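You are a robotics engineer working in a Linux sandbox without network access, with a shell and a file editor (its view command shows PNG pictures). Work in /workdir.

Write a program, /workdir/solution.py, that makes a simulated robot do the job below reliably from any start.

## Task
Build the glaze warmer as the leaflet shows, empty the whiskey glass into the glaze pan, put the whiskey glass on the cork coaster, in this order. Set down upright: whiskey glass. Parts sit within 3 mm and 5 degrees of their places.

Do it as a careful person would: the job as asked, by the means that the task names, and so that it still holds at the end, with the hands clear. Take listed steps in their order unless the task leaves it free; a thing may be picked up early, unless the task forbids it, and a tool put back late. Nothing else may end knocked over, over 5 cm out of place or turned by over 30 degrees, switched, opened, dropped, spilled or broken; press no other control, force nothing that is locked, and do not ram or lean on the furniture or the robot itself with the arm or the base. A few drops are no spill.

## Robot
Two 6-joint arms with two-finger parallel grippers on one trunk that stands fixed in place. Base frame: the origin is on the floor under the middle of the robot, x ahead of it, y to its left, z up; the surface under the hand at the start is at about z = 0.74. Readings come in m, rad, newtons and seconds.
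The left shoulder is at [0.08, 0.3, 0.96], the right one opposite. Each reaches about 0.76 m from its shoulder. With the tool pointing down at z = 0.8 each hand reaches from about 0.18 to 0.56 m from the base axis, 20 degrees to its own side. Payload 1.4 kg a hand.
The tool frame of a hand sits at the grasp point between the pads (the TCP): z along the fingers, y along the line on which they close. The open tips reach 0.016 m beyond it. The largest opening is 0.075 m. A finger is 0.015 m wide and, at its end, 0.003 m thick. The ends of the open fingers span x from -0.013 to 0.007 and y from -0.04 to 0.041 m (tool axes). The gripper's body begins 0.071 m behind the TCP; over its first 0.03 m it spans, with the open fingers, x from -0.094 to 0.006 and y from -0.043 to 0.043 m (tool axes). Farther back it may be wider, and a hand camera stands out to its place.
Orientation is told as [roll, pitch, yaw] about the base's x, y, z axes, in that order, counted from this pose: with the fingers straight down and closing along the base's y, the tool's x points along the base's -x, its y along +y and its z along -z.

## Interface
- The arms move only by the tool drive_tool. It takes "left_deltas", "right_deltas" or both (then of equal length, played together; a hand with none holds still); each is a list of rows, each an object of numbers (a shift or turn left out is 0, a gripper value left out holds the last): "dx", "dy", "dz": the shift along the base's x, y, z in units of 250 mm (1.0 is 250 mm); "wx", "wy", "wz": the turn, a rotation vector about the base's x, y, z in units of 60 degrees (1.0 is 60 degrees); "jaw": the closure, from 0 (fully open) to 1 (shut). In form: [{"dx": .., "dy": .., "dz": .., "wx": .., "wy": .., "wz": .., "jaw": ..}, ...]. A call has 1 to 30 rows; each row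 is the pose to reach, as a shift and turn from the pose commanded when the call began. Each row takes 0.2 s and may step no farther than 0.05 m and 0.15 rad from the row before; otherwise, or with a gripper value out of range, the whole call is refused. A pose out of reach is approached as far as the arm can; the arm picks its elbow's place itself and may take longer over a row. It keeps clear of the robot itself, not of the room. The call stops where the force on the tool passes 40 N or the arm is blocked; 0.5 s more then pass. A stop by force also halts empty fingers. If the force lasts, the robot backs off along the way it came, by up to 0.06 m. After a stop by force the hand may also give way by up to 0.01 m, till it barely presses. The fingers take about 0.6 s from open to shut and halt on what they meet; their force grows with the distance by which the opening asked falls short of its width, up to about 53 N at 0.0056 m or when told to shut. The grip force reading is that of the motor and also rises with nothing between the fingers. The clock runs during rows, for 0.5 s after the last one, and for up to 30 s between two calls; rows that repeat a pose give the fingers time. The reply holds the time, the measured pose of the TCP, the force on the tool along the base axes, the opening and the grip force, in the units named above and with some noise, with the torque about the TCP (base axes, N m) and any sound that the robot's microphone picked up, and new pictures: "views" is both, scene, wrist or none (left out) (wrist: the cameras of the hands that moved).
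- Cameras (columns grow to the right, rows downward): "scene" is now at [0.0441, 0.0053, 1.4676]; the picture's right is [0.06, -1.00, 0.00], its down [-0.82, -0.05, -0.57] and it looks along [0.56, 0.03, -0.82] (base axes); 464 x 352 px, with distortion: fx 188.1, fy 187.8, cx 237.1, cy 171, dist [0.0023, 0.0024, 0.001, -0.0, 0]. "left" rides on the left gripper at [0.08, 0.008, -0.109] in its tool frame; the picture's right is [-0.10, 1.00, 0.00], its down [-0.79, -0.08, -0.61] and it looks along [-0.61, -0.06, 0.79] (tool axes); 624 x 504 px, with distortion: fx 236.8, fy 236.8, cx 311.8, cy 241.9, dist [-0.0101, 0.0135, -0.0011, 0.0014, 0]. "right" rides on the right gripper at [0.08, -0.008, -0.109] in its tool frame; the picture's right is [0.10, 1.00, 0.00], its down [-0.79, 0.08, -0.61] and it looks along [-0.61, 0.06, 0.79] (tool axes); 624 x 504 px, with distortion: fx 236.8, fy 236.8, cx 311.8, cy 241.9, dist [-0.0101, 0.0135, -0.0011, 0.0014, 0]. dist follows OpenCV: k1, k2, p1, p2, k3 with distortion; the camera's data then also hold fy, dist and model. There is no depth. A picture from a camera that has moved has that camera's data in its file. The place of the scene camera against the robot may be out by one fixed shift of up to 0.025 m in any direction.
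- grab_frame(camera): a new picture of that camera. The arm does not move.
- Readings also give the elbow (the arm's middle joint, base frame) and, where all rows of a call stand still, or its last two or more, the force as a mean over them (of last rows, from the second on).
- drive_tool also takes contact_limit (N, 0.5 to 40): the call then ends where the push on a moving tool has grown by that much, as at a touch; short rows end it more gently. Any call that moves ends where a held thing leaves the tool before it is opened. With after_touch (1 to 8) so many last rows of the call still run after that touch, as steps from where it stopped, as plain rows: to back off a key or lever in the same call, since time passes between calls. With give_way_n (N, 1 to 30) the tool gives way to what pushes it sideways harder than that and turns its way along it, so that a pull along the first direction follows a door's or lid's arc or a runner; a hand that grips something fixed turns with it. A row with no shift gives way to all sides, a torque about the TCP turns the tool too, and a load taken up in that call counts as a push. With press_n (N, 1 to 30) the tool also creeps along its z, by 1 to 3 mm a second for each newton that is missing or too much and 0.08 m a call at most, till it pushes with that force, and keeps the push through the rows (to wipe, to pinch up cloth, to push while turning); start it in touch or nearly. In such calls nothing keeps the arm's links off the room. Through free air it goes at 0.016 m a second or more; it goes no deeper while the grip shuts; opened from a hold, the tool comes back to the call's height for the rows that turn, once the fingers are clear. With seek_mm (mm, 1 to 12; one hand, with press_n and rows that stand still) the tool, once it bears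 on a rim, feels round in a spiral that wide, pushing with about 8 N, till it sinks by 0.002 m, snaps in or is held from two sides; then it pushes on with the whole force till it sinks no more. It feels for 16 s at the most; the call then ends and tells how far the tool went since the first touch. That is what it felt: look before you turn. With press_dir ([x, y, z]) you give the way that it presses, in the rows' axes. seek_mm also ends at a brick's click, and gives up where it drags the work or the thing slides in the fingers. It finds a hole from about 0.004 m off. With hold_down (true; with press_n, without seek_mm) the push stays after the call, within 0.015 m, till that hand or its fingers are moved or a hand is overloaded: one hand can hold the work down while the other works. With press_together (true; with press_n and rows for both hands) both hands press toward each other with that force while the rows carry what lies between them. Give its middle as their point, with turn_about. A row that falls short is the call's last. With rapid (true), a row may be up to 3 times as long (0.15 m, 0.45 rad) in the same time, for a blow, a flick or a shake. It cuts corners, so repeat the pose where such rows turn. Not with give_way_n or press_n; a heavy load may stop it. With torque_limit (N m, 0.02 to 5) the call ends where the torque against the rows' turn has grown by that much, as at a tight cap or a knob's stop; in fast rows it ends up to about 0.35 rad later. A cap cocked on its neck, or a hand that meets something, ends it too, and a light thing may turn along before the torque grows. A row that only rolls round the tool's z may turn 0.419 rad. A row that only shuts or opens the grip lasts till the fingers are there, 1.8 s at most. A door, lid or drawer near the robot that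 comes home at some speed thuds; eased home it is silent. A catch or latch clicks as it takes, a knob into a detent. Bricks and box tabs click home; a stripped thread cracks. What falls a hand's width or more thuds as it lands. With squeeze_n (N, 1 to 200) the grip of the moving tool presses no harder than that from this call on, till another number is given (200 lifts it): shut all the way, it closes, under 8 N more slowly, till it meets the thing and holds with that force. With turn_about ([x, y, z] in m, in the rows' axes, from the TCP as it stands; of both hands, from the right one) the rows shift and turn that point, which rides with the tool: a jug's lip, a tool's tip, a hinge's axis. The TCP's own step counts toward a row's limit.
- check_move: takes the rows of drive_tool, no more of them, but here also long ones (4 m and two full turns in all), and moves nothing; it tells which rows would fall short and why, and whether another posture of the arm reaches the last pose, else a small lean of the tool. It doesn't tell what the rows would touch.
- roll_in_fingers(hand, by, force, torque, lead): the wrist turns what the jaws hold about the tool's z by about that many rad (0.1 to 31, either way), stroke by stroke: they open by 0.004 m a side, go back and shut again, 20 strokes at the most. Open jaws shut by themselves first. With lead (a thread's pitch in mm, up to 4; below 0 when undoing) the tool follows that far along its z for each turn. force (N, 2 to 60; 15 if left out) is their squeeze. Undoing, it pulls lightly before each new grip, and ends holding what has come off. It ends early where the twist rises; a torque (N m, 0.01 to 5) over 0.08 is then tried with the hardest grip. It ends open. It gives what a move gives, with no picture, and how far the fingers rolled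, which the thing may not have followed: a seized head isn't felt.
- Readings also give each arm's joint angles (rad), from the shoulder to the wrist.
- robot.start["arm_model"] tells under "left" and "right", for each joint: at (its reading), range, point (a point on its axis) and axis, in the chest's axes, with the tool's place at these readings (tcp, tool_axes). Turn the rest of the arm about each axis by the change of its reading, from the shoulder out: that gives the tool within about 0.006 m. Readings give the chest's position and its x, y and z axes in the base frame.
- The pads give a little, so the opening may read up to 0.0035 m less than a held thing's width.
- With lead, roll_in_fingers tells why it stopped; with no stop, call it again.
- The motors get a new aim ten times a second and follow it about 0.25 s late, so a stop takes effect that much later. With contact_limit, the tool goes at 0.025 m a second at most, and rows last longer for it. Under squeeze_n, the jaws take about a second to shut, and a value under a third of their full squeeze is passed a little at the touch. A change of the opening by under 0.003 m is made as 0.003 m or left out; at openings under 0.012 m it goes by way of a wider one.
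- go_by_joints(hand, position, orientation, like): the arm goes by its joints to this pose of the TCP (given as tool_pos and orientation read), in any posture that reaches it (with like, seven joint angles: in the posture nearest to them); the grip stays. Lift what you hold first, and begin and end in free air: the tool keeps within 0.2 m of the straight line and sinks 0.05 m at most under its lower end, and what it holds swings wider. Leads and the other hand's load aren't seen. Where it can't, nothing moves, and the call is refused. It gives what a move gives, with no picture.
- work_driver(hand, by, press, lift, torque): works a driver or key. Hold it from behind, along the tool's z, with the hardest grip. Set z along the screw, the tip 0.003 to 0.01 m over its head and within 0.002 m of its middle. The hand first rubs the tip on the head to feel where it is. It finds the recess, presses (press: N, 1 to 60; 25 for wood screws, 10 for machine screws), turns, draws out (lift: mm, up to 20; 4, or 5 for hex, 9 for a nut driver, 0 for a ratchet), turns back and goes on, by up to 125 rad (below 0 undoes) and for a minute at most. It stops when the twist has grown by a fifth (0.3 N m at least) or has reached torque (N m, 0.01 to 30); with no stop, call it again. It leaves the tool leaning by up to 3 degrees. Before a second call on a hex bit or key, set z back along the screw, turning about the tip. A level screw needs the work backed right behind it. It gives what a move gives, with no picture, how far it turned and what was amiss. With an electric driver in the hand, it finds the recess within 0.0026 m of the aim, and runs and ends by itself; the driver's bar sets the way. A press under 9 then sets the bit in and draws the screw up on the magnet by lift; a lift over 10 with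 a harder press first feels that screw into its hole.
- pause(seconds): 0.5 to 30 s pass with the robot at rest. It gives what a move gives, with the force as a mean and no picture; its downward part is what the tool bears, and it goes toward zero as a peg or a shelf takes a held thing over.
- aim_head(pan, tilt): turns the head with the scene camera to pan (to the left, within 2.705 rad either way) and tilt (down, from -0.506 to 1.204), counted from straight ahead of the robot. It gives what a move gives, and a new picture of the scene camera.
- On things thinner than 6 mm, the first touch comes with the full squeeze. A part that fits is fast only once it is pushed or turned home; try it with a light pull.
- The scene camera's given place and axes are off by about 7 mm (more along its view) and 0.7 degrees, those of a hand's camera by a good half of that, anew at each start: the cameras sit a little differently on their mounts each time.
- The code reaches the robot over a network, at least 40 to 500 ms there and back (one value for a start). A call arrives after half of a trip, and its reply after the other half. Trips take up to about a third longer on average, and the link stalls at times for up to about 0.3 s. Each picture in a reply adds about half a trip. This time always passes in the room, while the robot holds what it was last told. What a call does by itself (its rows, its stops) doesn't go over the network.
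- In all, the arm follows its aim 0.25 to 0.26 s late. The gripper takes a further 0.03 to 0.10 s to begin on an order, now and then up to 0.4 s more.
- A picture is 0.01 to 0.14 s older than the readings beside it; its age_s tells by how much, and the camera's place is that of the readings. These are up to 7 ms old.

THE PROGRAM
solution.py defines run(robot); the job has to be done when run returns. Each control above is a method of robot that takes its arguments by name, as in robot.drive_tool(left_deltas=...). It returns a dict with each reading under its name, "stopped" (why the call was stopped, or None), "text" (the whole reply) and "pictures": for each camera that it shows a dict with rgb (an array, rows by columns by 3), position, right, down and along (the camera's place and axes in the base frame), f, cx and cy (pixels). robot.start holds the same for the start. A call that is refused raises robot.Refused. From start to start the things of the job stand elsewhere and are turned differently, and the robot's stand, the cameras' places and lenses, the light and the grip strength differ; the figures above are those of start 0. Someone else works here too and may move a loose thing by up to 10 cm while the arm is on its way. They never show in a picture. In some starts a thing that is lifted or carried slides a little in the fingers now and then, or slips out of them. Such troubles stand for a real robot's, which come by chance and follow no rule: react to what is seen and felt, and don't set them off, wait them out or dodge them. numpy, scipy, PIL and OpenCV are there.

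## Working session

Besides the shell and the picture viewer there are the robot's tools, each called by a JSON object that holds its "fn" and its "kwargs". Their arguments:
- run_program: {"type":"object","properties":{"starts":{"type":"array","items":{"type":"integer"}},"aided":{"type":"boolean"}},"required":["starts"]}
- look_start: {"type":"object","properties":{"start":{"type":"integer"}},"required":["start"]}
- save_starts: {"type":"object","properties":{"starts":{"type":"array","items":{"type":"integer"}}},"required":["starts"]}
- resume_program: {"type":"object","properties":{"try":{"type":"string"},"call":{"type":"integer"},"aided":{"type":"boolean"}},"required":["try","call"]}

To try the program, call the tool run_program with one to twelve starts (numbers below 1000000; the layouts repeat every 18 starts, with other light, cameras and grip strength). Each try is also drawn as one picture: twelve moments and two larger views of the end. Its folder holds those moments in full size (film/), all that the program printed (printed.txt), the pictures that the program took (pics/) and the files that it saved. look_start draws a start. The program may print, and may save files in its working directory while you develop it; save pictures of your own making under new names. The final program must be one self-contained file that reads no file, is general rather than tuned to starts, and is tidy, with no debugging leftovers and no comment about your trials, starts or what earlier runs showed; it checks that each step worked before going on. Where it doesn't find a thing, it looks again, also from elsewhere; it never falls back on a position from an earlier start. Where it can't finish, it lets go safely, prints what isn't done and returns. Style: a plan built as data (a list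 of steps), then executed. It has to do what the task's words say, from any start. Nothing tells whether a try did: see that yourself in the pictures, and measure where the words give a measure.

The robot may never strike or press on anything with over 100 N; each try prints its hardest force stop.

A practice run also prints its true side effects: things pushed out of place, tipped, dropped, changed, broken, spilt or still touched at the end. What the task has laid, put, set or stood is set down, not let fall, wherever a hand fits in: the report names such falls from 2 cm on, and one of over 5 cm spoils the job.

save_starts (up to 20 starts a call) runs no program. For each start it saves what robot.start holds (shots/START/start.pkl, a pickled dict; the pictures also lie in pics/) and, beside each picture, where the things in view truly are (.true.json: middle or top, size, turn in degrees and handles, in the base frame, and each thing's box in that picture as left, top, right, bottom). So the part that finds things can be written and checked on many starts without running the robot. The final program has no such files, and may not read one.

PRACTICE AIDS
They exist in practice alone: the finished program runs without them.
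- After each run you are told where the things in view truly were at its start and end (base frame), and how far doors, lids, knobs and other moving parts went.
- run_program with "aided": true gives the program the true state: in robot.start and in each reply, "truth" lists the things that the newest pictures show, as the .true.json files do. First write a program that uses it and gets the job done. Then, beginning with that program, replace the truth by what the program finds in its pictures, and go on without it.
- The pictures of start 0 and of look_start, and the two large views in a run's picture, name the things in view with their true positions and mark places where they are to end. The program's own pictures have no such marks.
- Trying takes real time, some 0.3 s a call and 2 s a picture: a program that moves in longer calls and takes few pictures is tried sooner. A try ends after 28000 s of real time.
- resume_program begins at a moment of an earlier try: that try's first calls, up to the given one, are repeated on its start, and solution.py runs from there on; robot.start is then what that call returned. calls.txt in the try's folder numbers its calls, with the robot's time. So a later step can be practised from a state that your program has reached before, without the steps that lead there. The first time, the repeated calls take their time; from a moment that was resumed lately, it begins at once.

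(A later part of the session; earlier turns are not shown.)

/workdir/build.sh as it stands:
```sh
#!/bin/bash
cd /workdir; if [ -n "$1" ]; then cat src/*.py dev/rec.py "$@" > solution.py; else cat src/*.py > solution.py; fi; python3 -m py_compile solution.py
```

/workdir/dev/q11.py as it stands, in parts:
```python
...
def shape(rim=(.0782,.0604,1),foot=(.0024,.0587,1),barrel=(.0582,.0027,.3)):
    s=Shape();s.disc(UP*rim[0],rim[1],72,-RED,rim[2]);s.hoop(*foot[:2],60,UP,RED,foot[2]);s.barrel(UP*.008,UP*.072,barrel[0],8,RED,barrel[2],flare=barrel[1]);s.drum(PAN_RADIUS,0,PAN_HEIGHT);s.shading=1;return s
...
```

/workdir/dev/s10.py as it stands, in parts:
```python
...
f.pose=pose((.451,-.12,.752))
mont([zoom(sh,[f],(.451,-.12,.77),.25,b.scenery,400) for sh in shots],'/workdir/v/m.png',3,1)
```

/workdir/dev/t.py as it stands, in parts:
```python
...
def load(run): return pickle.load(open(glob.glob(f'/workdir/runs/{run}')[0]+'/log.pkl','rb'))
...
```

{"fn": "run_program", "kwargs": {"starts": [1000,1001,1002,1003,1004,1005,1006,1007,1008,1009,1010,1011]}}

```text
start 1000: the program ran to its end; ended at 674 s after 261 calls; force stops 0; side effects: none; picture: runs/026_start1000/film.png
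truly, at the start (base frame, m): fuel can middle [0.385, -0.041, 0.772], turned -46.0 degrees; side frame middle [0.408, -0.165, 0.797], turned 0.0 degrees; side frame middle [0.456, -0.165, 0.797], turned 0.0 degrees; top plate middle [0.612, -0.17, 0.774], turned -90.0 degrees; glaze pan middle [0.568, 0.2, 0.794], turned -180.0 degrees; whiskey glass middle [0.414, 0.057, 0.792], turned -175.0 degrees; cork coaster middle [0.42, 0.247, 0.755], turned -90.0 degrees; white prep board middle [0.542, 0.015, 0.754], turned -90.0 degrees; warmer base middle [0.602, 0.015, 0.76], turned -90.0 degrees
truly, at the end (base frame, m): fuel can middle [0.602, 0.015, 0.778], turned -56.0 degrees; side frame middle [0.601, -0.045, 0.8], turned -90.0 degrees; side frame middle [0.601, 0.075, 0.8], turned 90.0 degrees; top plate middle [0.601, 0.015, 0.837], turned -90.0 degrees; glaze pan middle [0.57, 0.046, 0.877], turned 135.0 degrees; whiskey glass middle [0.419, 0.248, 0.798], turned 155.0 degrees; cork coaster middle [0.421, 0.247, 0.755], turned -90.0 degrees
Trouble trying to lay the top plate on the frames' pegs: the plate does not go into its place

start 1001: the program ran to its end; ended at 1093 s after 384 calls; force stops 0; side effects: spilled 60 ml or g; warmer glass was dropped, not set down; something was spilt; picture: runs/026_start1001/film.png
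truly, at the start (base frame, m): fuel can middle [0.298, -0.167, 0.772], turned 94.0 degrees; side frame middle [0.308, -0.265, 0.797], turned 0.0 degrees; side frame middle [0.356, -0.265, 0.797], turned 0.0 degrees; top plate middle [0.512, -0.27, 0.774], turned -90.0 degrees; glaze pan middle [0.468, 0.1, 0.794], turned -180.0 degrees; whiskey glass middle [0.327, 0.015, 0.792], turned -90.0 degrees; cork coaster middle [0.287, 0.112, 0.755], turned -70.0 degrees; white prep board middle [0.442, -0.085, 0.754], turned -90.0 degrees; warmer base middle [0.502, -0.085, 0.76], turned -90.0 degrees; glaze warmer leaflet middle [0.743, -0.085, 0.873], turned -88.0 degrees
truly, at the end (base frame, m): fuel can middle [0.503, -0.086, 0.778], turned 98.0 degrees; side frame middle [0.502, -0.025, 0.8], turned -90.0 degrees; top plate middle [0.501, -0.085, 0.837], turned -90.0 degrees; glaze pan middle [0.471, -0.054, 0.877], turned 135.0 degrees; whiskey glass middle [0.309, -0.004, 0.778], turned -99.0 degrees; cork coaster middle [0.287, 0.112, 0.755], turned -70.0 degrees
Trouble trying to stand a side frame in the left holes: no longer in place: near frame
Trouble trying to stand a side frame in the left holes: no longer in place: near frame
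Trouble trying to empty the whiskey glass into the pan: the right hand was stopped: stopped in row 10 (right hand): the held thing left the tool; the commanded pose is now the measured one
Trouble trying to empty the whiskey glass into the pan: not found: glass
Trouble trying to empty the whiskey glass into the pan: not found: glass
Trouble trying to empty the whiskey glass into the pan: not found: glass
Trouble trying to empty the whiskey glass into the pan: not found: glass
Trouble trying to empty the whiskey glass into the pan: not found: glass
Trouble trying to empty the whiskey glass into the pan: not found: glass
Trouble trying to empty the whiskey glass into the pan: not found: glass
Not done: empty the whiskey glass into the pan
Not done: set the whiskey glass on the coaster

start 1002: the program ran to its end; ended at 584 s after 225 calls; force stops 0; side effects: none; picture: runs/026_start1002/film.png
truly, at the start (base frame, m): fuel can middle [0.226, -0.118, 0.772], turned -164.0 degrees; side frame middle [0.258, -0.315, 0.797], turned 0.0 degrees; side frame middle [0.306, -0.315, 0.797], turned 0.0 degrees; top plate middle [0.462, -0.32, 0.774], turned -90.0 degrees; glaze pan middle [0.418, 0.05, 0.794], turned -180.0 degrees; whiskey glass middle [0.227, 0.003, 0.792], turned -150.0 degrees; cork coaster middle [0.27, 0.097, 0.755], turned -90.0 degrees; white prep board middle [0.392, -0.135, 0.754], turned -90.0 degrees; warmer base middle [0.452, -0.135, 0.76], turned -90.0 degrees; glaze warmer leaflet middle [0.709, -0.105, 0.873], turned -84.0 degrees
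truly, at the end (base frame, m): fuel can middle [0.452, -0.136, 0.778], turned -62.0 degrees; side frame middle [0.451, -0.195, 0.8], turned 90.0 degrees; side frame middle [0.451, -0.075, 0.8], turned 90.0 degrees; top plate middle [0.451, -0.135, 0.837], turned -90.0 degrees; glaze pan middle [0.42, -0.103, 0.877], turned 136.0 degrees; whiskey glass middle [0.269, 0.097, 0.798], turned 170.0 degrees; cork coaster middle [0.27, 0.097, 0.755], turned -90.0 degrees

start 1003: the program ran to its end; ended at 678 s after 272 calls; force stops 0; side effects: none; picture: runs/026_start1003/film.png
truly, at the start (base frame, m): fuel can middle [0.275, -0.139, 0.772], turned -134.0 degrees; side frame middle [0.308, -0.265, 0.797], turned 0.0 degrees; side frame middle [0.356, -0.265, 0.797], turned 0.0 degrees; top plate middle [0.512, -0.27, 0.774], turned -90.0 degrees; glaze pan middle [0.468, 0.1, 0.794], turned -180.0 degrees; whiskey glass middle [0.281, 0.046, 0.792], turned -109.0 degrees; cork coaster middle [0.32, 0.147, 0.755], turned -90.0 degrees; white prep board middle [0.442, -0.085, 0.754], turned -90.0 degrees; warmer base middle [0.502, -0.085, 0.76], turned -90.0 degrees; glaze warmer leaflet middle [0.738, -0.087, 0.873], turned -91.0 degrees
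truly, at the end (base frame, m): fuel can middle [0.502, -0.085, 0.778], turned -63.0 degrees; side frame middle [0.502, -0.145, 0.8], turned -90.0 degrees; side frame middle [0.502, -0.025, 0.8], turned -90.0 degrees; top plate middle [0.501, -0.085, 0.837], turned -90.0 degrees; glaze pan middle [0.47, -0.054, 0.877], turned 135.0 degrees; whiskey glass middle [0.32, 0.147, 0.798], turned -129.0 degrees; cork coaster middle [0.32, 0.148, 0.755], turned -90.0 degrees
Trouble trying to set the pan between the plate's pins, handle to the near left: the pan sits off its place

start 1004: the program ran to its end; ended at 578 s after 232 calls; force stops 0; side effects: none; picture: runs/026_start1004/film.png
truly, at the start (base frame, m): fuel can middle [0.349, -0.049, 0.772], turned 129.0 degrees; side frame middle [0.358, -0.165, 0.797], turned 0.0 degrees; side frame middle [0.406, -0.165, 0.797], turned 0.0 degrees; top plate middle [0.562, -0.17, 0.774], turned -90.0 degrees; glaze pan middle [0.542, 0.289, 0.794], turned 77.0 degrees; whiskey glass middle [0.343, 0.107, 0.792], turned 144.0 degrees; cork coaster middle [0.37, 0.247, 0.755], turned -90.0 degrees; white prep board middle [0.492, 0.015, 0.754], turned -90.0 degrees; warmer base middle [0.552, 0.015, 0.76], turned -90.0 degrees
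truly, at the end (base frame, m): fuel can middle [0.552, 0.015, 0.778], turned 129.0 degrees; side frame middle [0.552, -0.045, 0.8], turned -90.0 degrees; side frame middle [0.551, 0.075, 0.8], turned 90.0 degrees; top plate middle [0.551, 0.015, 0.837], turned -90.0 degrees; glaze pan middle [0.521, 0.047, 0.877], turned 135.0 degrees; whiskey glass middle [0.37, 0.247, 0.798], turned 63.0 degrees; cork coaster middle [0.37, 0.247, 0.755], turned -90.0 degrees

start 1005: the program ran to its end; ended at 671 s after 267 calls; force stops 0; side effects: none; picture: runs/026_start1005/film.png
truly, at the start (base frame, m): fuel can middle [0.456, -0.054, 0.772], turned -113.0 degrees; side frame middle [0.408, -0.165, 0.797], turned 0.0 degrees; side frame middle [0.456, -0.165, 0.797], turned 0.0 degrees; top plate middle [0.612, -0.17, 0.774], turned -90.0 degrees; glaze pan middle [0.568, 0.2, 0.794], turned -180.0 degrees; whiskey glass middle [0.382, 0.071, 0.792], turned -102.0 degrees; cork coaster middle [0.389, 0.217, 0.755], turned 66.0 degrees; white prep board middle [0.542, 0.015, 0.754], turned -90.0 degrees; warmer base middle [0.602, 0.015, 0.76], turned -90.0 degrees
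truly, at the end (base frame, m): fuel can middle [0.602, 0.015, 0.778], turned -73.0 degrees; side frame middle [0.601, -0.045, 0.8], turned 90.0 degrees; side frame middle [0.601, 0.075, 0.8], turned 90.0 degrees; top plate middle [0.602, 0.015, 0.837], turned -90.0 degrees; glaze pan middle [0.57, 0.045, 0.877], turned 135.0 degrees; whiskey glass middle [0.389, 0.217, 0.798], turned -102.0 degrees; cork coaster middle [0.389, 0.216, 0.755], turned 66.0 degrees
Trouble trying to stand a side frame in the right holes: the right hand was stopped: stopped in row 17 (right hand): the held thing left the tool; the commanded pose is now the measured one

start 1006: the program ran to its end; ended at 657 s after 244 calls; force stops 0; side effects: none; picture: runs/026_start1006/film.png
truly, at the start (base frame, m): fuel can middle [0.501, 0.094, 0.772], turned 20.0 degrees; side frame middle [0.358, -0.215, 0.797], turned 0.0 degrees; side frame middle [0.406, -0.215, 0.797], turned 0.0 degrees; top plate middle [0.562, -0.22, 0.774], turned -90.0 degrees; glaze pan middle [0.54, 0.289, 0.784], turned 105.0 degrees; whiskey glass middle [0.377, 0.065, 0.792], turned -90.0 degrees; cork coaster middle [0.37, 0.197, 0.755], turned -90.0 degrees; white prep board middle [0.492, -0.035, 0.754], turned -90.0 degrees; warmer base middle [0.552, -0.035, 0.76], turned -90.0 degrees
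truly, at the end (base frame, m): fuel can middle [0.551, -0.034, 0.778], turned 21.0 degrees; side frame middle [0.551, -0.095, 0.8], turned -90.0 degrees; side frame middle [0.552, 0.025, 0.8], turned -90.0 degrees; top plate middle [0.551, -0.036, 0.837], turned -90.0 degrees; glaze pan middle [0.52, -0.004, 0.877], turned 134.0 degrees; whiskey glass middle [0.371, 0.198, 0.798], turned -100.0 degrees; cork coaster middle [0.37, 0.197, 0.755], turned -90.0 degrees
Trouble trying to stand a side frame in the left holes: no longer in place: pan

start 1007: the program ran to its end; ended at 588 s after 226 calls; force stops 0; side effects: none; picture: runs/026_start1007/film.png
truly, at the start (base frame, m): fuel can middle [0.317, -0.055, 0.772], turned -40.0 degrees; side frame middle [0.258, -0.165, 0.797], turned 0.0 degrees; side frame middle [0.306, -0.165, 0.797], turned 0.0 degrees; top plate middle [0.462, -0.17, 0.774], turned -90.0 degrees; glaze pan middle [0.418, 0.2, 0.794], turned -180.0 degrees; whiskey glass middle [0.289, 0.082, 0.792], turned 76.0 degrees; cork coaster middle [0.241, 0.227, 0.755], turned 27.0 degrees; warmer base middle [0.452, 0.015, 0.76], turned -90.0 degrees; white prep board middle [0.392, 0.015, 0.754], turned -90.0 degrees; glaze warmer leaflet middle [0.713, 0.025, 0.873], turned -82.0 degrees
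truly, at the end (base frame, m): side frame middle [0.452, -0.045, 0.8], turned -90.0 degrees; side frame middle [0.452, 0.076, 0.8], turned 90.0 degrees; top plate middle [0.452, 0.015, 0.837], turned -90.0 degrees; glaze pan middle [0.42, 0.048, 0.877], turned 135.0 degrees; whiskey glass middle [0.241, 0.225, 0.798], turned 75.0 degrees; cork coaster middle [0.241, 0.227, 0.755], turned 27.0 degrees

start 1008: the program ran to its end; ended at 829 s after 313 calls; force stops 0; side effects: none; picture: runs/026_start1008/film.png
truly, at the start (base frame, m): fuel can middle [0.361, -0.005, 0.772], turned -108.0 degrees; side frame middle [0.308, -0.165, 0.797], turned 0.0 degrees; side frame middle [0.356, -0.165, 0.797], turned 0.0 degrees; top plate middle [0.512, -0.17, 0.774], turned -90.0 degrees; glaze pan middle [0.482, 0.343, 0.784], turned 85.0 degrees; whiskey glass middle [0.303, 0.127, 0.792], turned -143.0 degrees; cork coaster middle [0.294, 0.284, 0.755], turned 160.0 degrees; warmer base middle [0.502, 0.015, 0.76], turned -90.0 degrees; white prep board middle [0.442, 0.015, 0.754], turned -90.0 degrees
truly, at the end (base frame, m): side frame middle [0.502, 0.075, 0.8], turned 90.0 degrees; side frame middle [0.502, -0.045, 0.8], turned 90.0 degrees; top plate middle [0.503, 0.015, 0.837], turned -90.0 degrees; glaze pan middle [0.471, 0.047, 0.877], turned 134.0 degrees; whiskey glass middle [0.295, 0.283, 0.798], turned -144.0 degrees; cork coaster middle [0.294, 0.285, 0.755], turned 159.0 degrees
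Trouble trying to put the fuel can into the recess of the base: the fingers have missed the can
Trouble trying to stand a side frame in the right holes: the right hand was stopped: stopped in row 10 (right hand): the held thing left the tool; the commanded pose is now the measured one
Trouble trying to set the pan between the plate's pins, handle to the near left: the left hand was stopped: stopped in row 11 (left hand): the held thing left the tool; the commanded pose is now the measured one

start 1009: the program ran to its end; ended at 603 s after 244 calls; force stops 0; side effects: none; picture: runs/026_start1009/film.png
truly, at the start (base frame, m): fuel can middle [0.39, -0.183, 0.772], turned -121.0 degrees; side frame middle [0.408, -0.315, 0.797], turned 0.0 degrees; side frame middle [0.456, -0.315, 0.797], turned 0.0 degrees; top plate middle [0.612, -0.32, 0.774], turned -90.0 degrees; glaze pan middle [0.568, 0.05, 0.794], turned -180.0 degrees; whiskey glass middle [0.379, -0.008, 0.792], turned -100.0 degrees; cork coaster middle [0.42, 0.097, 0.755], turned -90.0 degrees; white prep board middle [0.542, -0.135, 0.754], turned -90.0 degrees; warmer base middle [0.602, -0.135, 0.76], turned -90.0 degrees
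truly, at the end (base frame, m): fuel can middle [0.602, -0.136, 0.778], turned -121.0 degrees; side frame middle [0.602, -0.195, 0.8], turned 90.0 degrees; side frame middle [0.602, -0.075, 0.8], turned 90.0 degrees; top plate middle [0.602, -0.135, 0.837], turned -90.0 degrees; glaze pan middle [0.57, -0.104, 0.877], turned 135.0 degrees; whiskey glass middle [0.42, 0.096, 0.798], turned -174.0 degrees; cork coaster middle [0.421, 0.097, 0.755], turned -90.0 degrees

start 1010: the program ran to its end; ended at 617 s after 224 calls; force stops 0; side effects: none; picture: runs/026_start1010/film.png
truly, at the start (base frame, m): fuel can middle [0.382, -0.097, 0.772], turned -17.0 degrees; side frame middle [0.408, -0.265, 0.797], turned 0.0 degrees; side frame middle [0.456, -0.265, 0.797], turned 0.0 degrees; top plate middle [0.612, -0.27, 0.774], turned -90.0 degrees; glaze pan middle [0.568, 0.1, 0.794], turned -180.0 degrees; whiskey glass middle [0.407, -0.004, 0.792], turned -85.0 degrees; cork coaster middle [0.4, 0.117, 0.755], turned -4.0 degrees; white prep board middle [0.542, -0.085, 0.754], turned -90.0 degrees; warmer base middle [0.602, -0.085, 0.76], turned -90.0 degrees
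truly, at the end (base frame, m): fuel can middle [0.602, -0.084, 0.778], turned -17.0 degrees; side frame middle [0.602, -0.145, 0.8], turned -90.0 degrees; side frame middle [0.602, -0.025, 0.8], turned -90.0 degrees; top plate middle [0.602, -0.084, 0.837], turned -90.0 degrees; glaze pan middle [0.572, -0.055, 0.877], turned 136.0 degrees; whiskey glass middle [0.402, 0.119, 0.798], turned -36.0 degrees; cork coaster middle [0.4, 0.117, 0.755], turned -4.0 degrees

start 1011: the program ran to its end; ended at 665 s after 252 calls; force stops 0; side effects: none; picture: runs/026_start1011/film.png
truly, at the start (base frame, m): fuel can middle [0.329, -0.084, 0.772], turned 12.0 degrees; side frame middle [0.358, -0.215, 0.797], turned 0.0 degrees; side frame middle [0.406, -0.215, 0.797], turned 0.0 degrees; top plate middle [0.562, -0.22, 0.774], turned -90.0 degrees; glaze pan middle [0.496, 0.193, 0.794], turned -89.0 degrees; whiskey glass middle [0.423, -0.052, 0.792], turned -24.0 degrees; cork coaster middle [0.37, 0.197, 0.755], turned -90.0 degrees; white prep board middle [0.492, -0.035, 0.754], turned -90.0 degrees; warmer base middle [0.552, -0.035, 0.76], turned -90.0 degrees
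truly, at the end (base frame, m): fuel can middle [0.553, -0.036, 0.778], turned 22.0 degrees; side frame middle [0.552, -0.095, 0.8], turned -90.0 degrees; side frame middle [0.552, 0.025, 0.8], turned -90.0 degrees; top plate middle [0.552, -0.035, 0.837], turned -89.0 degrees; glaze pan middle [0.521, -0.003, 0.877], turned 134.0 degrees; whiskey glass middle [0.372, 0.201, 0.798], turned 16.0 degrees; cork coaster middle [0.37, 0.197, 0.755], turned -90.0 degrees
```

View /workdir/runs/026_start1001/film.png

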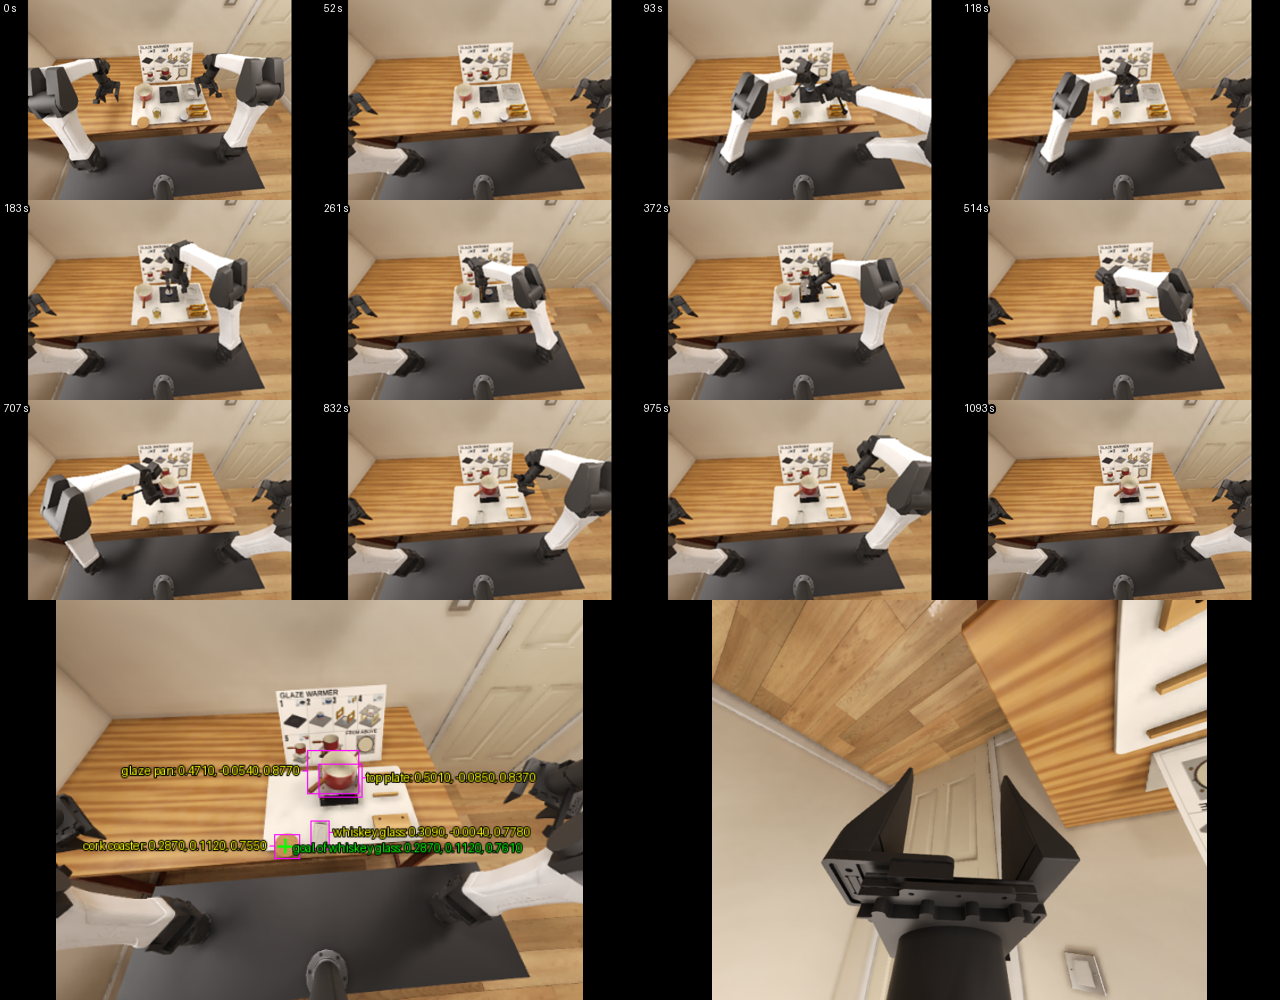

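```bash
cd /workdir; ls runs/026_start1001 runs/026_start1001/film; grep -n "left the tool" runs/026_start1001/calls.txt | cut -c1-300; head -c 700 runs/026_start1001/calls.txt; n=$(grep -n "left the tool" runs/026_start1001/calls.txt | head -1 | cut -d: -f1); echo; [ -n "$n" ] && sed -n "$((n-7)),$((n+2))p" runs/026_start1001/calls.txt | cut -c1-260
```

```text
runs/026_start1001:
calls.txt
film
film.png
pics
printed.txt
solution.py

runs/026_start1001/film:
00_0s.png
01_52s.png
02_93s.png
03_118s.png
04_183s.png
05_261s.png
06_372s.png
07_514s.png
08_707s.png
09_832s.png
10_975s.png
11_1093s.png
1 2.5 s drive_tool
2 4.0 s drive_tool
3 6.6 s drive_tool
4 9.7 s drive_tool
5 10.5 s drive_tool
6 13.4 s drive_tool
7 14.2 s drive_tool
8 17.8 s drive_tool
9 18.6 s drive_tool
10 22.7 s drive_tool
11 26.3 s drive_tool
12 27.1 s drive_tool
13 33.0 s drive_tool
14 33.8 s drive_tool
15 52.3 s drive_tool
16 57.5 s drive_tool
17 58.3 s drive_tool
18 59.8 s drive_tool
19 62.7 s drive_tool
20 65.7 s drive_tool
21 66.5 s drive_tool
22 70.4 s drive_tool
23 73.5 s drive_tool
24 75.1 s drive_tool
25 78.1 s drive_tool
26 81.5 s drive_tool
27 82.3 s drive_tool
28 86.8 s drive_tool
29 89.8 s drive_tool
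30 93.2 s drive_tool
31 94.0 s drive_tool
32 94.9 s drive_tool
33 98.6 s drive_tool
34 99.4 s drive_tool
```

```bash
cd /workdir; awk '$2>495 && $2<560' runs/026_start1001/calls.txt | tr '\n' ';'; echo; ls runs/026_start1001/pics | grep png | sed -n '85,110p' | tr '\n' ' '; cat runs/026_start1001/pics/$(ls runs/026_start1001/pics | grep json | sed -n 95p) | head -c 600
```

```text
196 495.1 s drive_tool;197 498.9 s drive_tool;198 499.7 s drive_tool;199 506.6 s drive_tool;200 511.5 s drive_tool;201 512.3 s drive_tool;202 513.8 s drive_tool;203 517.7 s drive_tool;204 520.7 s drive_tool;205 521.5 s drive_tool;206 524.6 s drive_tool;207 527.6 s drive_tool;208 529.4 s drive_tool;209 532.4 s drive_tool;210 535.2 s drive_tool;211 536.0 s drive_tool;212 539.4 s drive_tool;213 540.8 s drive_tool;214 543.2 s drive_tool;215 547.7 s drive_tool;216 552.4 s drive_tool;217 553.2 s drive_tool;218 557.0 s drive_tool;219 557.8 s drive_tool;
276_right.png 280_left.png 282_left.png 284_left.png 286_left.png 289_left.png 291_left.png 293_left.png 295_left.png 298_right.png 301_right.png 303_right.png 306_left.png 308_left.png 311_left.png 313_left.png 315_left.png 317_left.png 319_left.png 321_left.png 324_right.png 327_right.png 329_right.png 332_left.png 334_left.png 336_left.png {"position": [0.4778, -0.3892, 0.9697], "right": [-0.9364, -0.3493, -0.033], "down": [-0.2344, 0.5532, 0.7994], "along": [-0.2609, 0.7563, -0.5999], "f": 236.8, "cx": 311.8, "cy": 241.9, "fy": 236.8, "dist": [-0.0101, 0.0135, -0.0011, 0.0014, 0], "model": "radial", "age_s": 0.14}
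```

```bash
cd /workdir; ls runs/026_start1001/pics | grep png | grep "^2[012]" | tr '\n' ' '; python3 - <<'EOF'
import json,glob,cv2,numpy as np
fs=[f for f in sorted(glob.glob('runs/026_start1001/pics/*.png')) if 204<=int(f.split('/')[-1][:3])<=220]
ims=[]
for f in fs[:4]:
    j=json.load(open(f[:-4]+'.json'));print(f[-14:],j['position'],j['along'])
    im=cv2.imread(f)[::-1,::-1].copy();cv2.putText(im,f[-13:],(10,30),0,1,(0,255,0),2);ims.append(im)
cv2.imwrite('v/m.png',np.vstack([np.hstack(ims[:2]),np.hstack(ims[2:4])]))
EOF
```

```text
203_left.png 206_left.png 209_left.png 212_left.png 216_left.png 217_right.png 221_left.png 222_right.png 226_left.png 227_right.png s/206_left.png [0.3888, 0.1671, 0.8379] [0.5612, -0.8236, -0.0816]
s/209_left.png [0.39, 0.1664, 0.8381] [0.563, -0.8229, -0.0764]
s/212_left.png [0.3856, 0.1686, 0.8915] [0.5575, -0.8237, -0.1035]
s/216_left.png [0.4712, 0.0443, 0.9679] [-0.2006, -0.976, -0.0841]
```

```bash
cd /workdir; python3 - <<'EOF'
import json,glob,cv2,numpy as np
for f in sorted(glob.glob('runs/026_start1001/pics/*.png')):
    n=int(f.split('/')[-1][:3])
    if 228<=n<=262:
        j=json.load(open(f[:-4]+'.json'));print(f[-13:],j['position'],j['along'])
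EOF
awk '$1>=232 && $1<=262' runs/026_start1001/calls.txt | cut -d' ' -f1,2 | tr '\n' ';'
```

```text
234_right.png [0.3007, -0.2897, 1.1285] [0.6112, 0.6979, -0.3732]
/237_left.png [0.3503, 0.0631, 1.1011] [0.593, -0.7429, -0.3106]
240_right.png [0.2485, 0.0109, 0.981] [0.7895, 0.0682, -0.61]
245_right.png [0.2472, -0.091, 0.8502] [0.5778, 0.7987, 0.1681]
251_right.png [0.245, -0.0919, 0.8491] [0.5799, 0.7985, 0.1618]
/258_left.png [0.3293, 0.1512, 1.0009] [0.1445, -0.8161, -0.5596]
/260_left.png [0.2366, 0.0328, 1.0074] [0.7471, -0.3232, -0.5809]
/262_left.png [0.2237, -0.1417, 0.9702] [0.6978, 0.5673, -0.4374]
232 593.8;233 602.9;234 603.7;235 608.8;236 613.7;237 614.5;238 617.8;239 618.6;240 630.4;241 631.2;242 634.9;243 635.8;244 639.8;245 640.6;246 645.8;247 646.6;248 650.5;249 651.4;250 654.3;251 655.1;252 660.9;253 666.9;254 667.7;255 670.5;256 671.2;257 680.2;258 681.0;259 686.0;260 690.9;261 691.7;262 694.9;
```

```bash
cd /workdir; cat > solution.py <<'EOF'
def run(robot):
    s = robot.start
    print(s.get('text', '')[:900])
    r = robot.pause(seconds=0.5)
    r = robot.grab_frame(camera='scene')
    print([(o['name'], o['centre'], o['tilt']) for o in r.get('truth', []) if 'glass' in o['name'] or 'pan' in o['name']])
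    robot.grab_frame(camera='right')
EOF
```

```text
(no output)
```

{"fn": "resume_program", "kwargs": {"try": "026_start1001", "call": 212, "aided": true}}

```text
start 1001: the program ran to its end; ended at 541 s after 3 calls; force stops 0; side effects: spilled 60 ml or g; warmer glass was dropped, not set down; something was spilt; picture: runs/027_start1001/film.png
truly, at the start (base frame, m): fuel can middle [0.298, -0.167, 0.772], turned 94.0 degrees; side frame middle [0.308, -0.265, 0.797], turned 0.0 degrees; side frame middle [0.356, -0.265, 0.797], turned 0.0 degrees; top plate middle [0.512, -0.27, 0.774], turned -90.0 degrees; glaze pan middle [0.468, 0.1, 0.794], turned -180.0 degrees; whiskey glass middle [0.327, 0.015, 0.792], turned -90.0 degrees; cork coaster middle [0.287, 0.112, 0.755], turned -70.0 degrees; white prep board middle [0.442, -0.085, 0.754], turned -90.0 degrees; warmer base middle [0.502, -0.085, 0.76], turned -90.0 degrees; glaze warmer leaflet middle [0.743, -0.085, 0.873], turned -88.0 degrees
truly, at the end (base frame, m): top plate middle [0.501, -0.085, 0.837], turned -90.0 degrees; glaze pan middle [0.471, -0.054, 0.877], turned 135.0 degrees; whiskey glass middle [0.309, -0.004, 0.778], turned -99.0 degrees; cork coaster middle [0.287, 0.112, 0.755], turned -70.0 degrees; white prep board middle [0.442, -0.085, 0.754], turned -90.0 degrees; warmer base middle [0.502, -0.085, 0.76], turned -90.0 degrees; glaze warmer leaflet middle [0.743, -0.085, 0.873], turned -88.0 degrees
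time_s: 539.4
left_tool_pos: [0.2495, 0.5506, 0.972]
left_orientation: [0.005, -0.381, 0.665]
left_contact_force: [0.2, 0.4, 0.5]
left_wrist_torque: [-0.01, 0.01, 0.02]
left_opening: 0.0295
left_grasp_force: 0.1
left_joint angles: [-0.939, -0.019, 0.0, 1.878, 0.913, 1.475, -0.255]
left_elbow: [0.069, 0.3118, 1.224]
right_tool_pos: [0.3649, 0.0059, 1.0228]
right_orientation: [0.009, -1.113, 0.93]
right_contact_force: [0.2, -0.3, -0.3]
right_wrist_torque: [-0.02, -0.03, 0.02]
right_opening: 0.0221
right_grasp_force: 0.2
right_joint angles: [0.721, -0.108, 0.0, 2.131, 0.014, 1.374, -0.094]
right_elbow: [0.0539, -0.3049, 1.222]
right joints allow a turn about the tool's z of: [2.094, -1.92]
chest position: [-0.0001, 0.0, 0.96]
chest axes: [[1.0, 0.0, 0.0], [0.0, 1.0, 0.0], [0.0, 0.0, 1.0]]
head pan, tilt: [-0.077, 0.997]
stopped in row 10 (right hand): the held thing left the tool; the comma
[('glaze pan', [0.471, -0.054, 0.877], 0), ('whiskey glass', [0.309, -0.004, 0.778], 89)]
```

```bash
cd /workdir; ./build.sh; md5sum solution.py
```

```text
662e6aa2147c8df09dea073c63cb0208  solution.py
```

```bash
cd /workdir; cat > dev/ends.py <<'EOF'
# montage of the last pour-side view of each try: python3 dev/ends.py RUNPREFIX
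import sys,glob,cv2,numpy as np
ims=[]
for d in sorted(glob.glob('/workdir/runs/'+sys.argv[1]+'*')):
    im=cv2.imread(sorted(glob.glob(d+'/film/*.png'))[-1]);h,w=im.shape[:2]
    r=(im[...,2].astype(int)-2*im[...,1]>25)&(im[...,2]>80);r[:h//4]=0
    ys,xs=np.nonzero(r);cx,cy=int(np.median(xs)),int(np.median(ys));s=int(w*.11)
    c=cv2.resize(im[max(cy-s*2//3,0):cy+s*4//3,max(cx-s-s//3,0):cx+s-s//3],(330,330),interpolation=cv2.INTER_CUBIC)
    cv2.putText(c,d.split('start')[-1],(5,22),0,.7,(0,255,0),2);ims.append(c)
while len(ims)%4: ims.append(0*ims[0])
cv2.imwrite('/workdir/v/m.png',np.vstack([np.hstack(ims[i:i+4]) for i in range(0,len(ims),4)]))
EOF
python3 dev/ends.py 026 && echo ok
```

```text
ok
```

View /workdir/v/m.png

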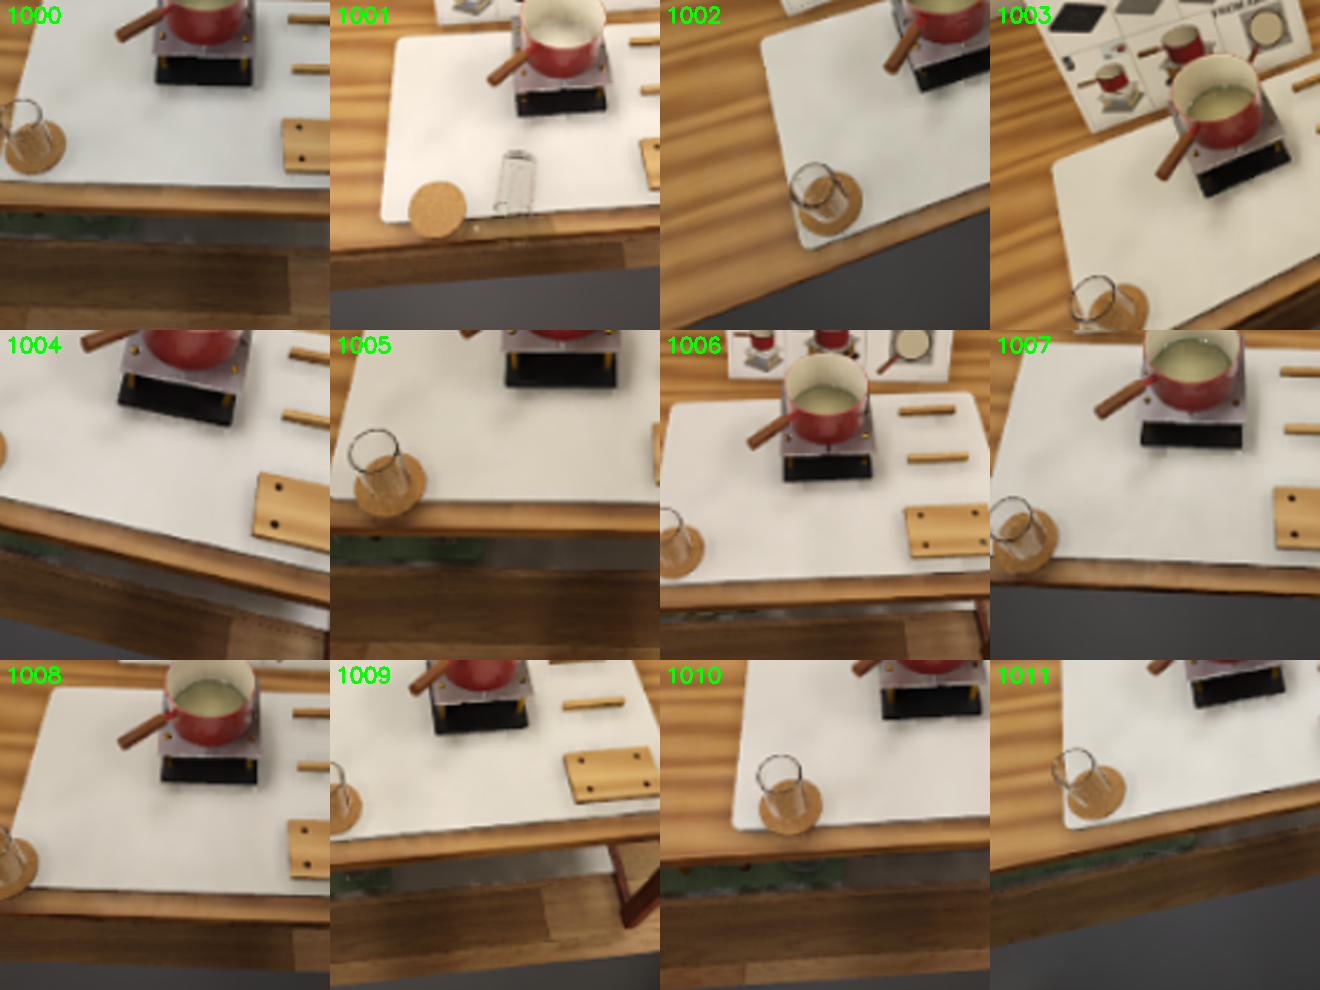

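```bash
cd /workdir; ./build.sh dev/full.py
```

```text
(no output)
```

{"fn": "run_program", "kwargs": {"starts": [1000,1001,232,233,234,235,237,243], "aided": true}}

```text
start 1000: the program ran to its end; ended at 614 s after 236 calls; force stops 0; side effects: none; picture: runs/028_start1000/film.png
truly, at the start (base frame, m): fuel can middle [0.385, -0.041, 0.772], turned -46.0 degrees; side frame middle [0.408, -0.165, 0.797], turned 0.0 degrees; side frame middle [0.456, -0.165, 0.797], turned 0.0 degrees; top plate middle [0.612, -0.17, 0.774], turned -90.0 degrees; glaze pan middle [0.568, 0.2, 0.794], turned -180.0 degrees; whiskey glass middle [0.414, 0.057, 0.792], turned -175.0 degrees; cork coaster middle [0.42, 0.247, 0.755], turned -90.0 degrees; white prep board middle [0.542, 0.015, 0.754], turned -90.0 degrees; warmer base middle [0.602, 0.015, 0.76], turned -90.0 degrees
truly, at the end (base frame, m): fuel can middle [0.603, 0.014, 0.778], turned -55.0 degrees; side frame middle [0.603, -0.045, 0.8], turned -90.0 degrees; side frame middle [0.602, 0.075, 0.8], turned 90.0 degrees; top plate middle [0.601, 0.014, 0.837], turned -90.0 degrees; glaze pan middle [0.57, 0.045, 0.877], turned 135.0 degrees; whiskey glass middle [0.42, 0.248, 0.798], turned 155.0 degrees; cork coaster middle [0.421, 0.247, 0.755], turned -90.0 degrees
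calls 236 sim time 613.6 cpu 52.9

start 1001: the program ran to its end; ended at 762 s after 286 calls; force stops 0; side effects: none; picture: runs/028_start1001/film.png
truly, at the start (base frame, m): fuel can middle [0.298, -0.167, 0.772], turned 94.0 degrees; side frame middle [0.308, -0.265, 0.797], turned 0.0 degrees; side frame middle [0.356, -0.265, 0.797], turned 0.0 degrees; top plate middle [0.512, -0.27, 0.774], turned -90.0 degrees; glaze pan middle [0.468, 0.1, 0.794], turned -180.0 degrees; whiskey glass middle [0.327, 0.015, 0.792], turned -90.0 degrees; cork coaster middle [0.287, 0.112, 0.755], turned -70.0 degrees; white prep board middle [0.442, -0.085, 0.754], turned -90.0 degrees; warmer base middle [0.502, -0.085, 0.76], turned -90.0 degrees; glaze warmer leaflet middle [0.743, -0.085, 0.873], turned -88.0 degrees
truly, at the end (base frame, m): fuel can middle [0.502, -0.085, 0.778], turned 103.0 degrees; side frame middle [0.502, -0.145, 0.8], turned 90.0 degrees; side frame middle [0.501, -0.025, 0.8], turned -90.0 degrees; top plate middle [0.502, -0.085, 0.837], turned -90.0 degrees; glaze pan middle [0.471, -0.055, 0.877], turned 133.0 degrees; whiskey glass middle [0.286, 0.112, 0.798], turned -72.0 degrees; cork coaster middle [0.287, 0.112, 0.755], turned -70.0 degrees
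Trouble trying to stand a side frame in the left holes: [48] no longer in place: near frame
   [100] STOPPED stopped in row 17 (right hand): the held thing left the tool; the commanded pose is now the measured one
Trouble trying to stand a side frame in the right holes: [100] the right hand was stopped: stopped in row 17 (right hand): the held thing left the tool; the commanded pose is now the measured one
   [123] STOPPED stopped in row 29 (right hand): the held thing left the tool; the commanded pose is now the measured one
Trouble trying to stand a side frame in the right holes: [123] the right hand was stopped: stopped in row 29 (right hand): the held thing left the tool; the commanded pose is now the measured one
calls 286 sim time 761.6 cpu 92.2

start 232: the program ran to its end; ended at 629 s after 248 calls; force stops 0; side effects: none; picture: runs/028_start232/film.png
truly, at the start (base frame, m): fuel can middle [0.501, 0.094, 0.772], turned 20.0 degrees; side frame middle [0.358, -0.215, 0.797], turned 0.0 degrees; side frame middle [0.406, -0.215, 0.797], turned 0.0 degrees; top plate middle [0.562, -0.22, 0.774], turned -90.0 degrees; glaze pan middle [0.54, 0.289, 0.784], turned 105.0 degrees; whiskey glass middle [0.377, 0.065, 0.792], turned -90.0 degrees; cork coaster middle [0.37, 0.197, 0.755], turned -90.0 degrees; white prep board middle [0.492, -0.035, 0.754], turned -90.0 degrees; warmer base middle [0.552, -0.035, 0.76], turned -90.0 degrees
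truly, at the end (base frame, m): fuel can middle [0.552, -0.036, 0.778], turned -15.0 degrees; side frame middle [0.552, 0.025, 0.8], turned -90.0 degrees; top plate middle [0.552, -0.035, 0.837], turned -90.0 degrees; glaze pan middle [0.52, -0.003, 0.877], turned 135.0 degrees; whiskey glass middle [0.37, 0.2, 0.798], turned -50.0 degrees; cork coaster middle [0.37, 0.197, 0.755], turned -90.0 degrees
Trouble trying to put the fuel can into the recess of the base: [24] the fingers have missed the can
calls 248 sim time 629.3 cpu 54.2

start 233: the program ran to its end; ended at 685 s after 226 calls; force stops 0; side effects: none; picture: runs/028_start233/film.png
truly, at the start (base frame, m): fuel can middle [0.317, -0.055, 0.772], turned -40.0 degrees; side frame middle [0.258, -0.165, 0.797], turned 0.0 degrees; side frame middle [0.306, -0.165, 0.797], turned 0.0 degrees; top plate middle [0.462, -0.17, 0.774], turned -90.0 degrees; glaze pan middle [0.418, 0.2, 0.794], turned -180.0 degrees; whiskey glass middle [0.289, 0.082, 0.792], turned 76.0 degrees; cork coaster middle [0.241, 0.227, 0.755], turned 27.0 degrees; warmer base middle [0.452, 0.015, 0.76], turned -90.0 degrees; white prep board middle [0.392, 0.015, 0.754], turned -90.0 degrees; glaze warmer leaflet middle [0.713, 0.025, 0.873], turned -82.0 degrees
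truly, at the end (base frame, m): fuel can middle [0.452, 0.015, 0.778], turned 21.0 degrees; side frame middle [0.452, 0.075, 0.8], turned 90.0 degrees; top plate middle [0.451, 0.015, 0.837], turned -90.0 degrees; glaze pan middle [0.42, 0.047, 0.877], turned 135.0 degrees; whiskey glass middle [0.242, 0.229, 0.798], turned 76.0 degrees; cork coaster middle [0.241, 0.227, 0.755], turned 27.0 degrees
calls 226 sim time 684.8 cpu 53.1

start 234: the program ran to its end; ended at 589 s after 219 calls; force stops 0; side effects: none; picture: runs/028_start234/film.png
truly, at the start (base frame, m): fuel can middle [0.361, -0.005, 0.772], turned -108.0 degrees; side frame middle [0.308, -0.165, 0.797], turned 0.0 degrees; side frame middle [0.356, -0.165, 0.797], turned 0.0 degrees; top plate middle [0.512, -0.17, 0.774], turned -90.0 degrees; glaze pan middle [0.482, 0.343, 0.784], turned 85.0 degrees; whiskey glass middle [0.303, 0.127, 0.792], turned -143.0 degrees; cork coaster middle [0.294, 0.284, 0.755], turned 160.0 degrees; warmer base middle [0.502, 0.015, 0.76], turned -90.0 degrees; white prep board middle [0.442, 0.015, 0.754], turned -90.0 degrees
truly, at the end (base frame, m): side frame middle [0.501, -0.045, 0.8], turned -90.0 degrees; side frame middle [0.503, 0.075, 0.8], turned 90.0 degrees; top plate middle [0.502, 0.015, 0.837], turned -90.0 degrees; glaze pan middle [0.471, 0.047, 0.877], turned 134.0 degrees; whiskey glass middle [0.294, 0.284, 0.798], turned -144.0 degrees; cork coaster middle [0.294, 0.284, 0.755], turned 160.0 degrees
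calls 219 sim time 588.9 cpu 51.2

start 235: the program ran to its end; ended at 787 s after 279 calls; force stops 0; side effects: none; picture: runs/028_start235/film.png
truly, at the start (base frame, m): fuel can middle [0.39, -0.183, 0.772], turned -121.0 degrees; side frame middle [0.408, -0.315, 0.797], turned 0.0 degrees; side frame middle [0.456, -0.315, 0.797], turned 0.0 degrees; top plate middle [0.612, -0.32, 0.774], turned -90.0 degrees; glaze pan middle [0.568, 0.05, 0.794], turned -180.0 degrees; whiskey glass middle [0.379, -0.008, 0.792], turned -100.0 degrees; cork coaster middle [0.42, 0.097, 0.755], turned -90.0 degrees; white prep board middle [0.542, -0.135, 0.754], turned -90.0 degrees; warmer base middle [0.602, -0.135, 0.76], turned -90.0 degrees
truly, at the end (base frame, m): side frame middle [0.601, -0.195, 0.8], turned 90.0 degrees; side frame middle [0.601, -0.076, 0.8], turned 90.0 degrees; top plate middle [0.601, -0.135, 0.837], turned -90.0 degrees; glaze pan middle [0.57, -0.105, 0.877], turned 135.0 degrees; whiskey glass middle [0.419, 0.097, 0.798], turned -158.0 degrees; cork coaster middle [0.42, 0.097, 0.755], turned -90.0 degrees
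Trouble trying to set the pan between the plate's pins, handle to the near left: [204] the pan sits off its place
calls 279 sim time 786.4 cpu 56.0

start 237: the program ran to its end; ended at 872 s after 288 calls; force stops 0; side effects: none; picture: runs/028_start237/film.png
truly, at the start (base frame, m): fuel can middle [0.329, -0.084, 0.772], turned 12.0 degrees; side frame middle [0.358, -0.215, 0.797], turned 0.0 degrees; side frame middle [0.406, -0.215, 0.797], turned 0.0 degrees; top plate middle [0.562, -0.22, 0.774], turned -90.0 degrees; glaze pan middle [0.496, 0.193, 0.794], turned -89.0 degrees; whiskey glass middle [0.423, -0.052, 0.792], turned -24.0 degrees; cork coaster middle [0.37, 0.197, 0.755], turned -90.0 degrees; white prep board middle [0.492, -0.035, 0.754], turned -90.0 degrees; warmer base middle [0.552, -0.035, 0.76], turned -90.0 degrees
truly, at the end (base frame, m): fuel can middle [0.553, -0.035, 0.778], turned 82.0 degrees; side frame middle [0.552, 0.024, 0.8], turned -90.0 degrees; top plate middle [0.551, -0.036, 0.837], turned -90.0 degrees; glaze pan middle [0.519, -0.003, 0.877], turned 136.0 degrees; whiskey glass middle [0.369, 0.198, 0.798], turned 16.0 degrees; cork coaster middle [0.37, 0.197, 0.755], turned -90.0 degrees
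Trouble trying to put the fuel can into the recess of the base: [24] the fingers have missed the can
Trouble trying to set the pan between the plate's pins, handle to the near left: [207] the pan sits off its place
calls 288 sim time 872.2 cpu 74.8

start 243: the program ran to its end; ended at 647 s after 254 calls; force stops 0; side effects: none; picture: runs/028_start243/film.png
truly, at the start (base frame, m): fuel can middle [0.436, -0.18, 0.772], turned 86.0 degrees; side frame middle [0.408, -0.315, 0.797], turned 0.0 degrees; side frame middle [0.456, -0.315, 0.797], turned 0.0 degrees; top plate middle [0.612, -0.32, 0.774], turned -90.0 degrees; glaze pan middle [0.583, 0.18, 0.787], turned 41.0 degrees; whiskey glass middle [0.376, -0.091, 0.792], turned -118.0 degrees; cork coaster middle [0.389, 0.111, 0.755], turned 103.0 degrees; white prep board middle [0.542, -0.135, 0.754], turned -90.0 degrees; warmer base middle [0.602, -0.135, 0.76], turned -90.0 degrees
truly, at the end (base frame, m): fuel can middle [0.603, -0.134, 0.778], turned 87.0 degrees; side frame middle [0.602, -0.195, 0.8], turned 90.0 degrees; side frame middle [0.602, -0.075, 0.8], turned 90.0 degrees; top plate middle [0.601, -0.136, 0.837], turned -90.0 degrees; glaze pan middle [0.571, -0.104, 0.877], turned 135.0 degrees; whiskey glass middle [0.389, 0.111, 0.798], turned -134.0 degrees; cork coaster middle [0.389, 0.111, 0.755], turned 103.0 degrees
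Trouble trying to set the pan between the plate's pins, handle to the near left: [176] the pan sits off its place
calls 254 sim time 646.6 cpu 58.5
```

```bash
cd /workdir; ./build.sh; python3 dev/stat.py 028
```

```text
028_start1000 can 1.4/0/0/0 frame+1 0.0/0/0/0 frame-1 1.0/0/0/0 plate 1.4/-0/0/0 pan 1.6/-0/0/0 glass 1.4/43/0
028_start1001 can 0.0/0/-0/0 frame+1 1.0/0/0/0 frame-1 0.0/0/0/180 plate 0.0/-0/0/0 pan 2.6/-0/-2/0 glass 1.0/43/0
028_start232 can 1.0/0/0/0 frame+1 0.0/0/0/0 frame-1 0.0/0/0/0 plate 0.0/-0/0/0 pan 0.8/-0/0/0 glass 3.0/43/0
028_start233 can 0.0/0/-0/0 frame+1 0.0/0/0/0 frame-1 0.0/0/0/0 plate 1.0/-0/0/0 pan 0.8/-0/0/0 glass 2.2/43/0
028_start234 can 0.0/0/0/0 frame+1 1.0/0/0/0 frame-1 1.0/0/0/0 plate 0.0/-0/0/0 pan 0.1/-0/-1/0 glass 0.0/43/0
028_start235 can 0.0/0/0/0 frame+1 1.4/0/0/0 frame-1 1.0/0/0/0 plate 1.0/-0/0/0 pan 1.6/-0/0/0 glass 1.0/43/0
028_start237 can 1.0/0/-0/0 frame+1 1.0/0/0/0 frame-1 0.0/0/1/0 plate 1.4/-0/0/0 pan 1.5/-0/1/0 glass 1.4/43/0
028_start243 can 1.4/0/-0/0 frame+1 0.0/0/0/0 frame-1 0.0/0/0/0 plate 1.4/-0/0/0 pan 0.7/-0/0/0 glass 0.0/43/0
```

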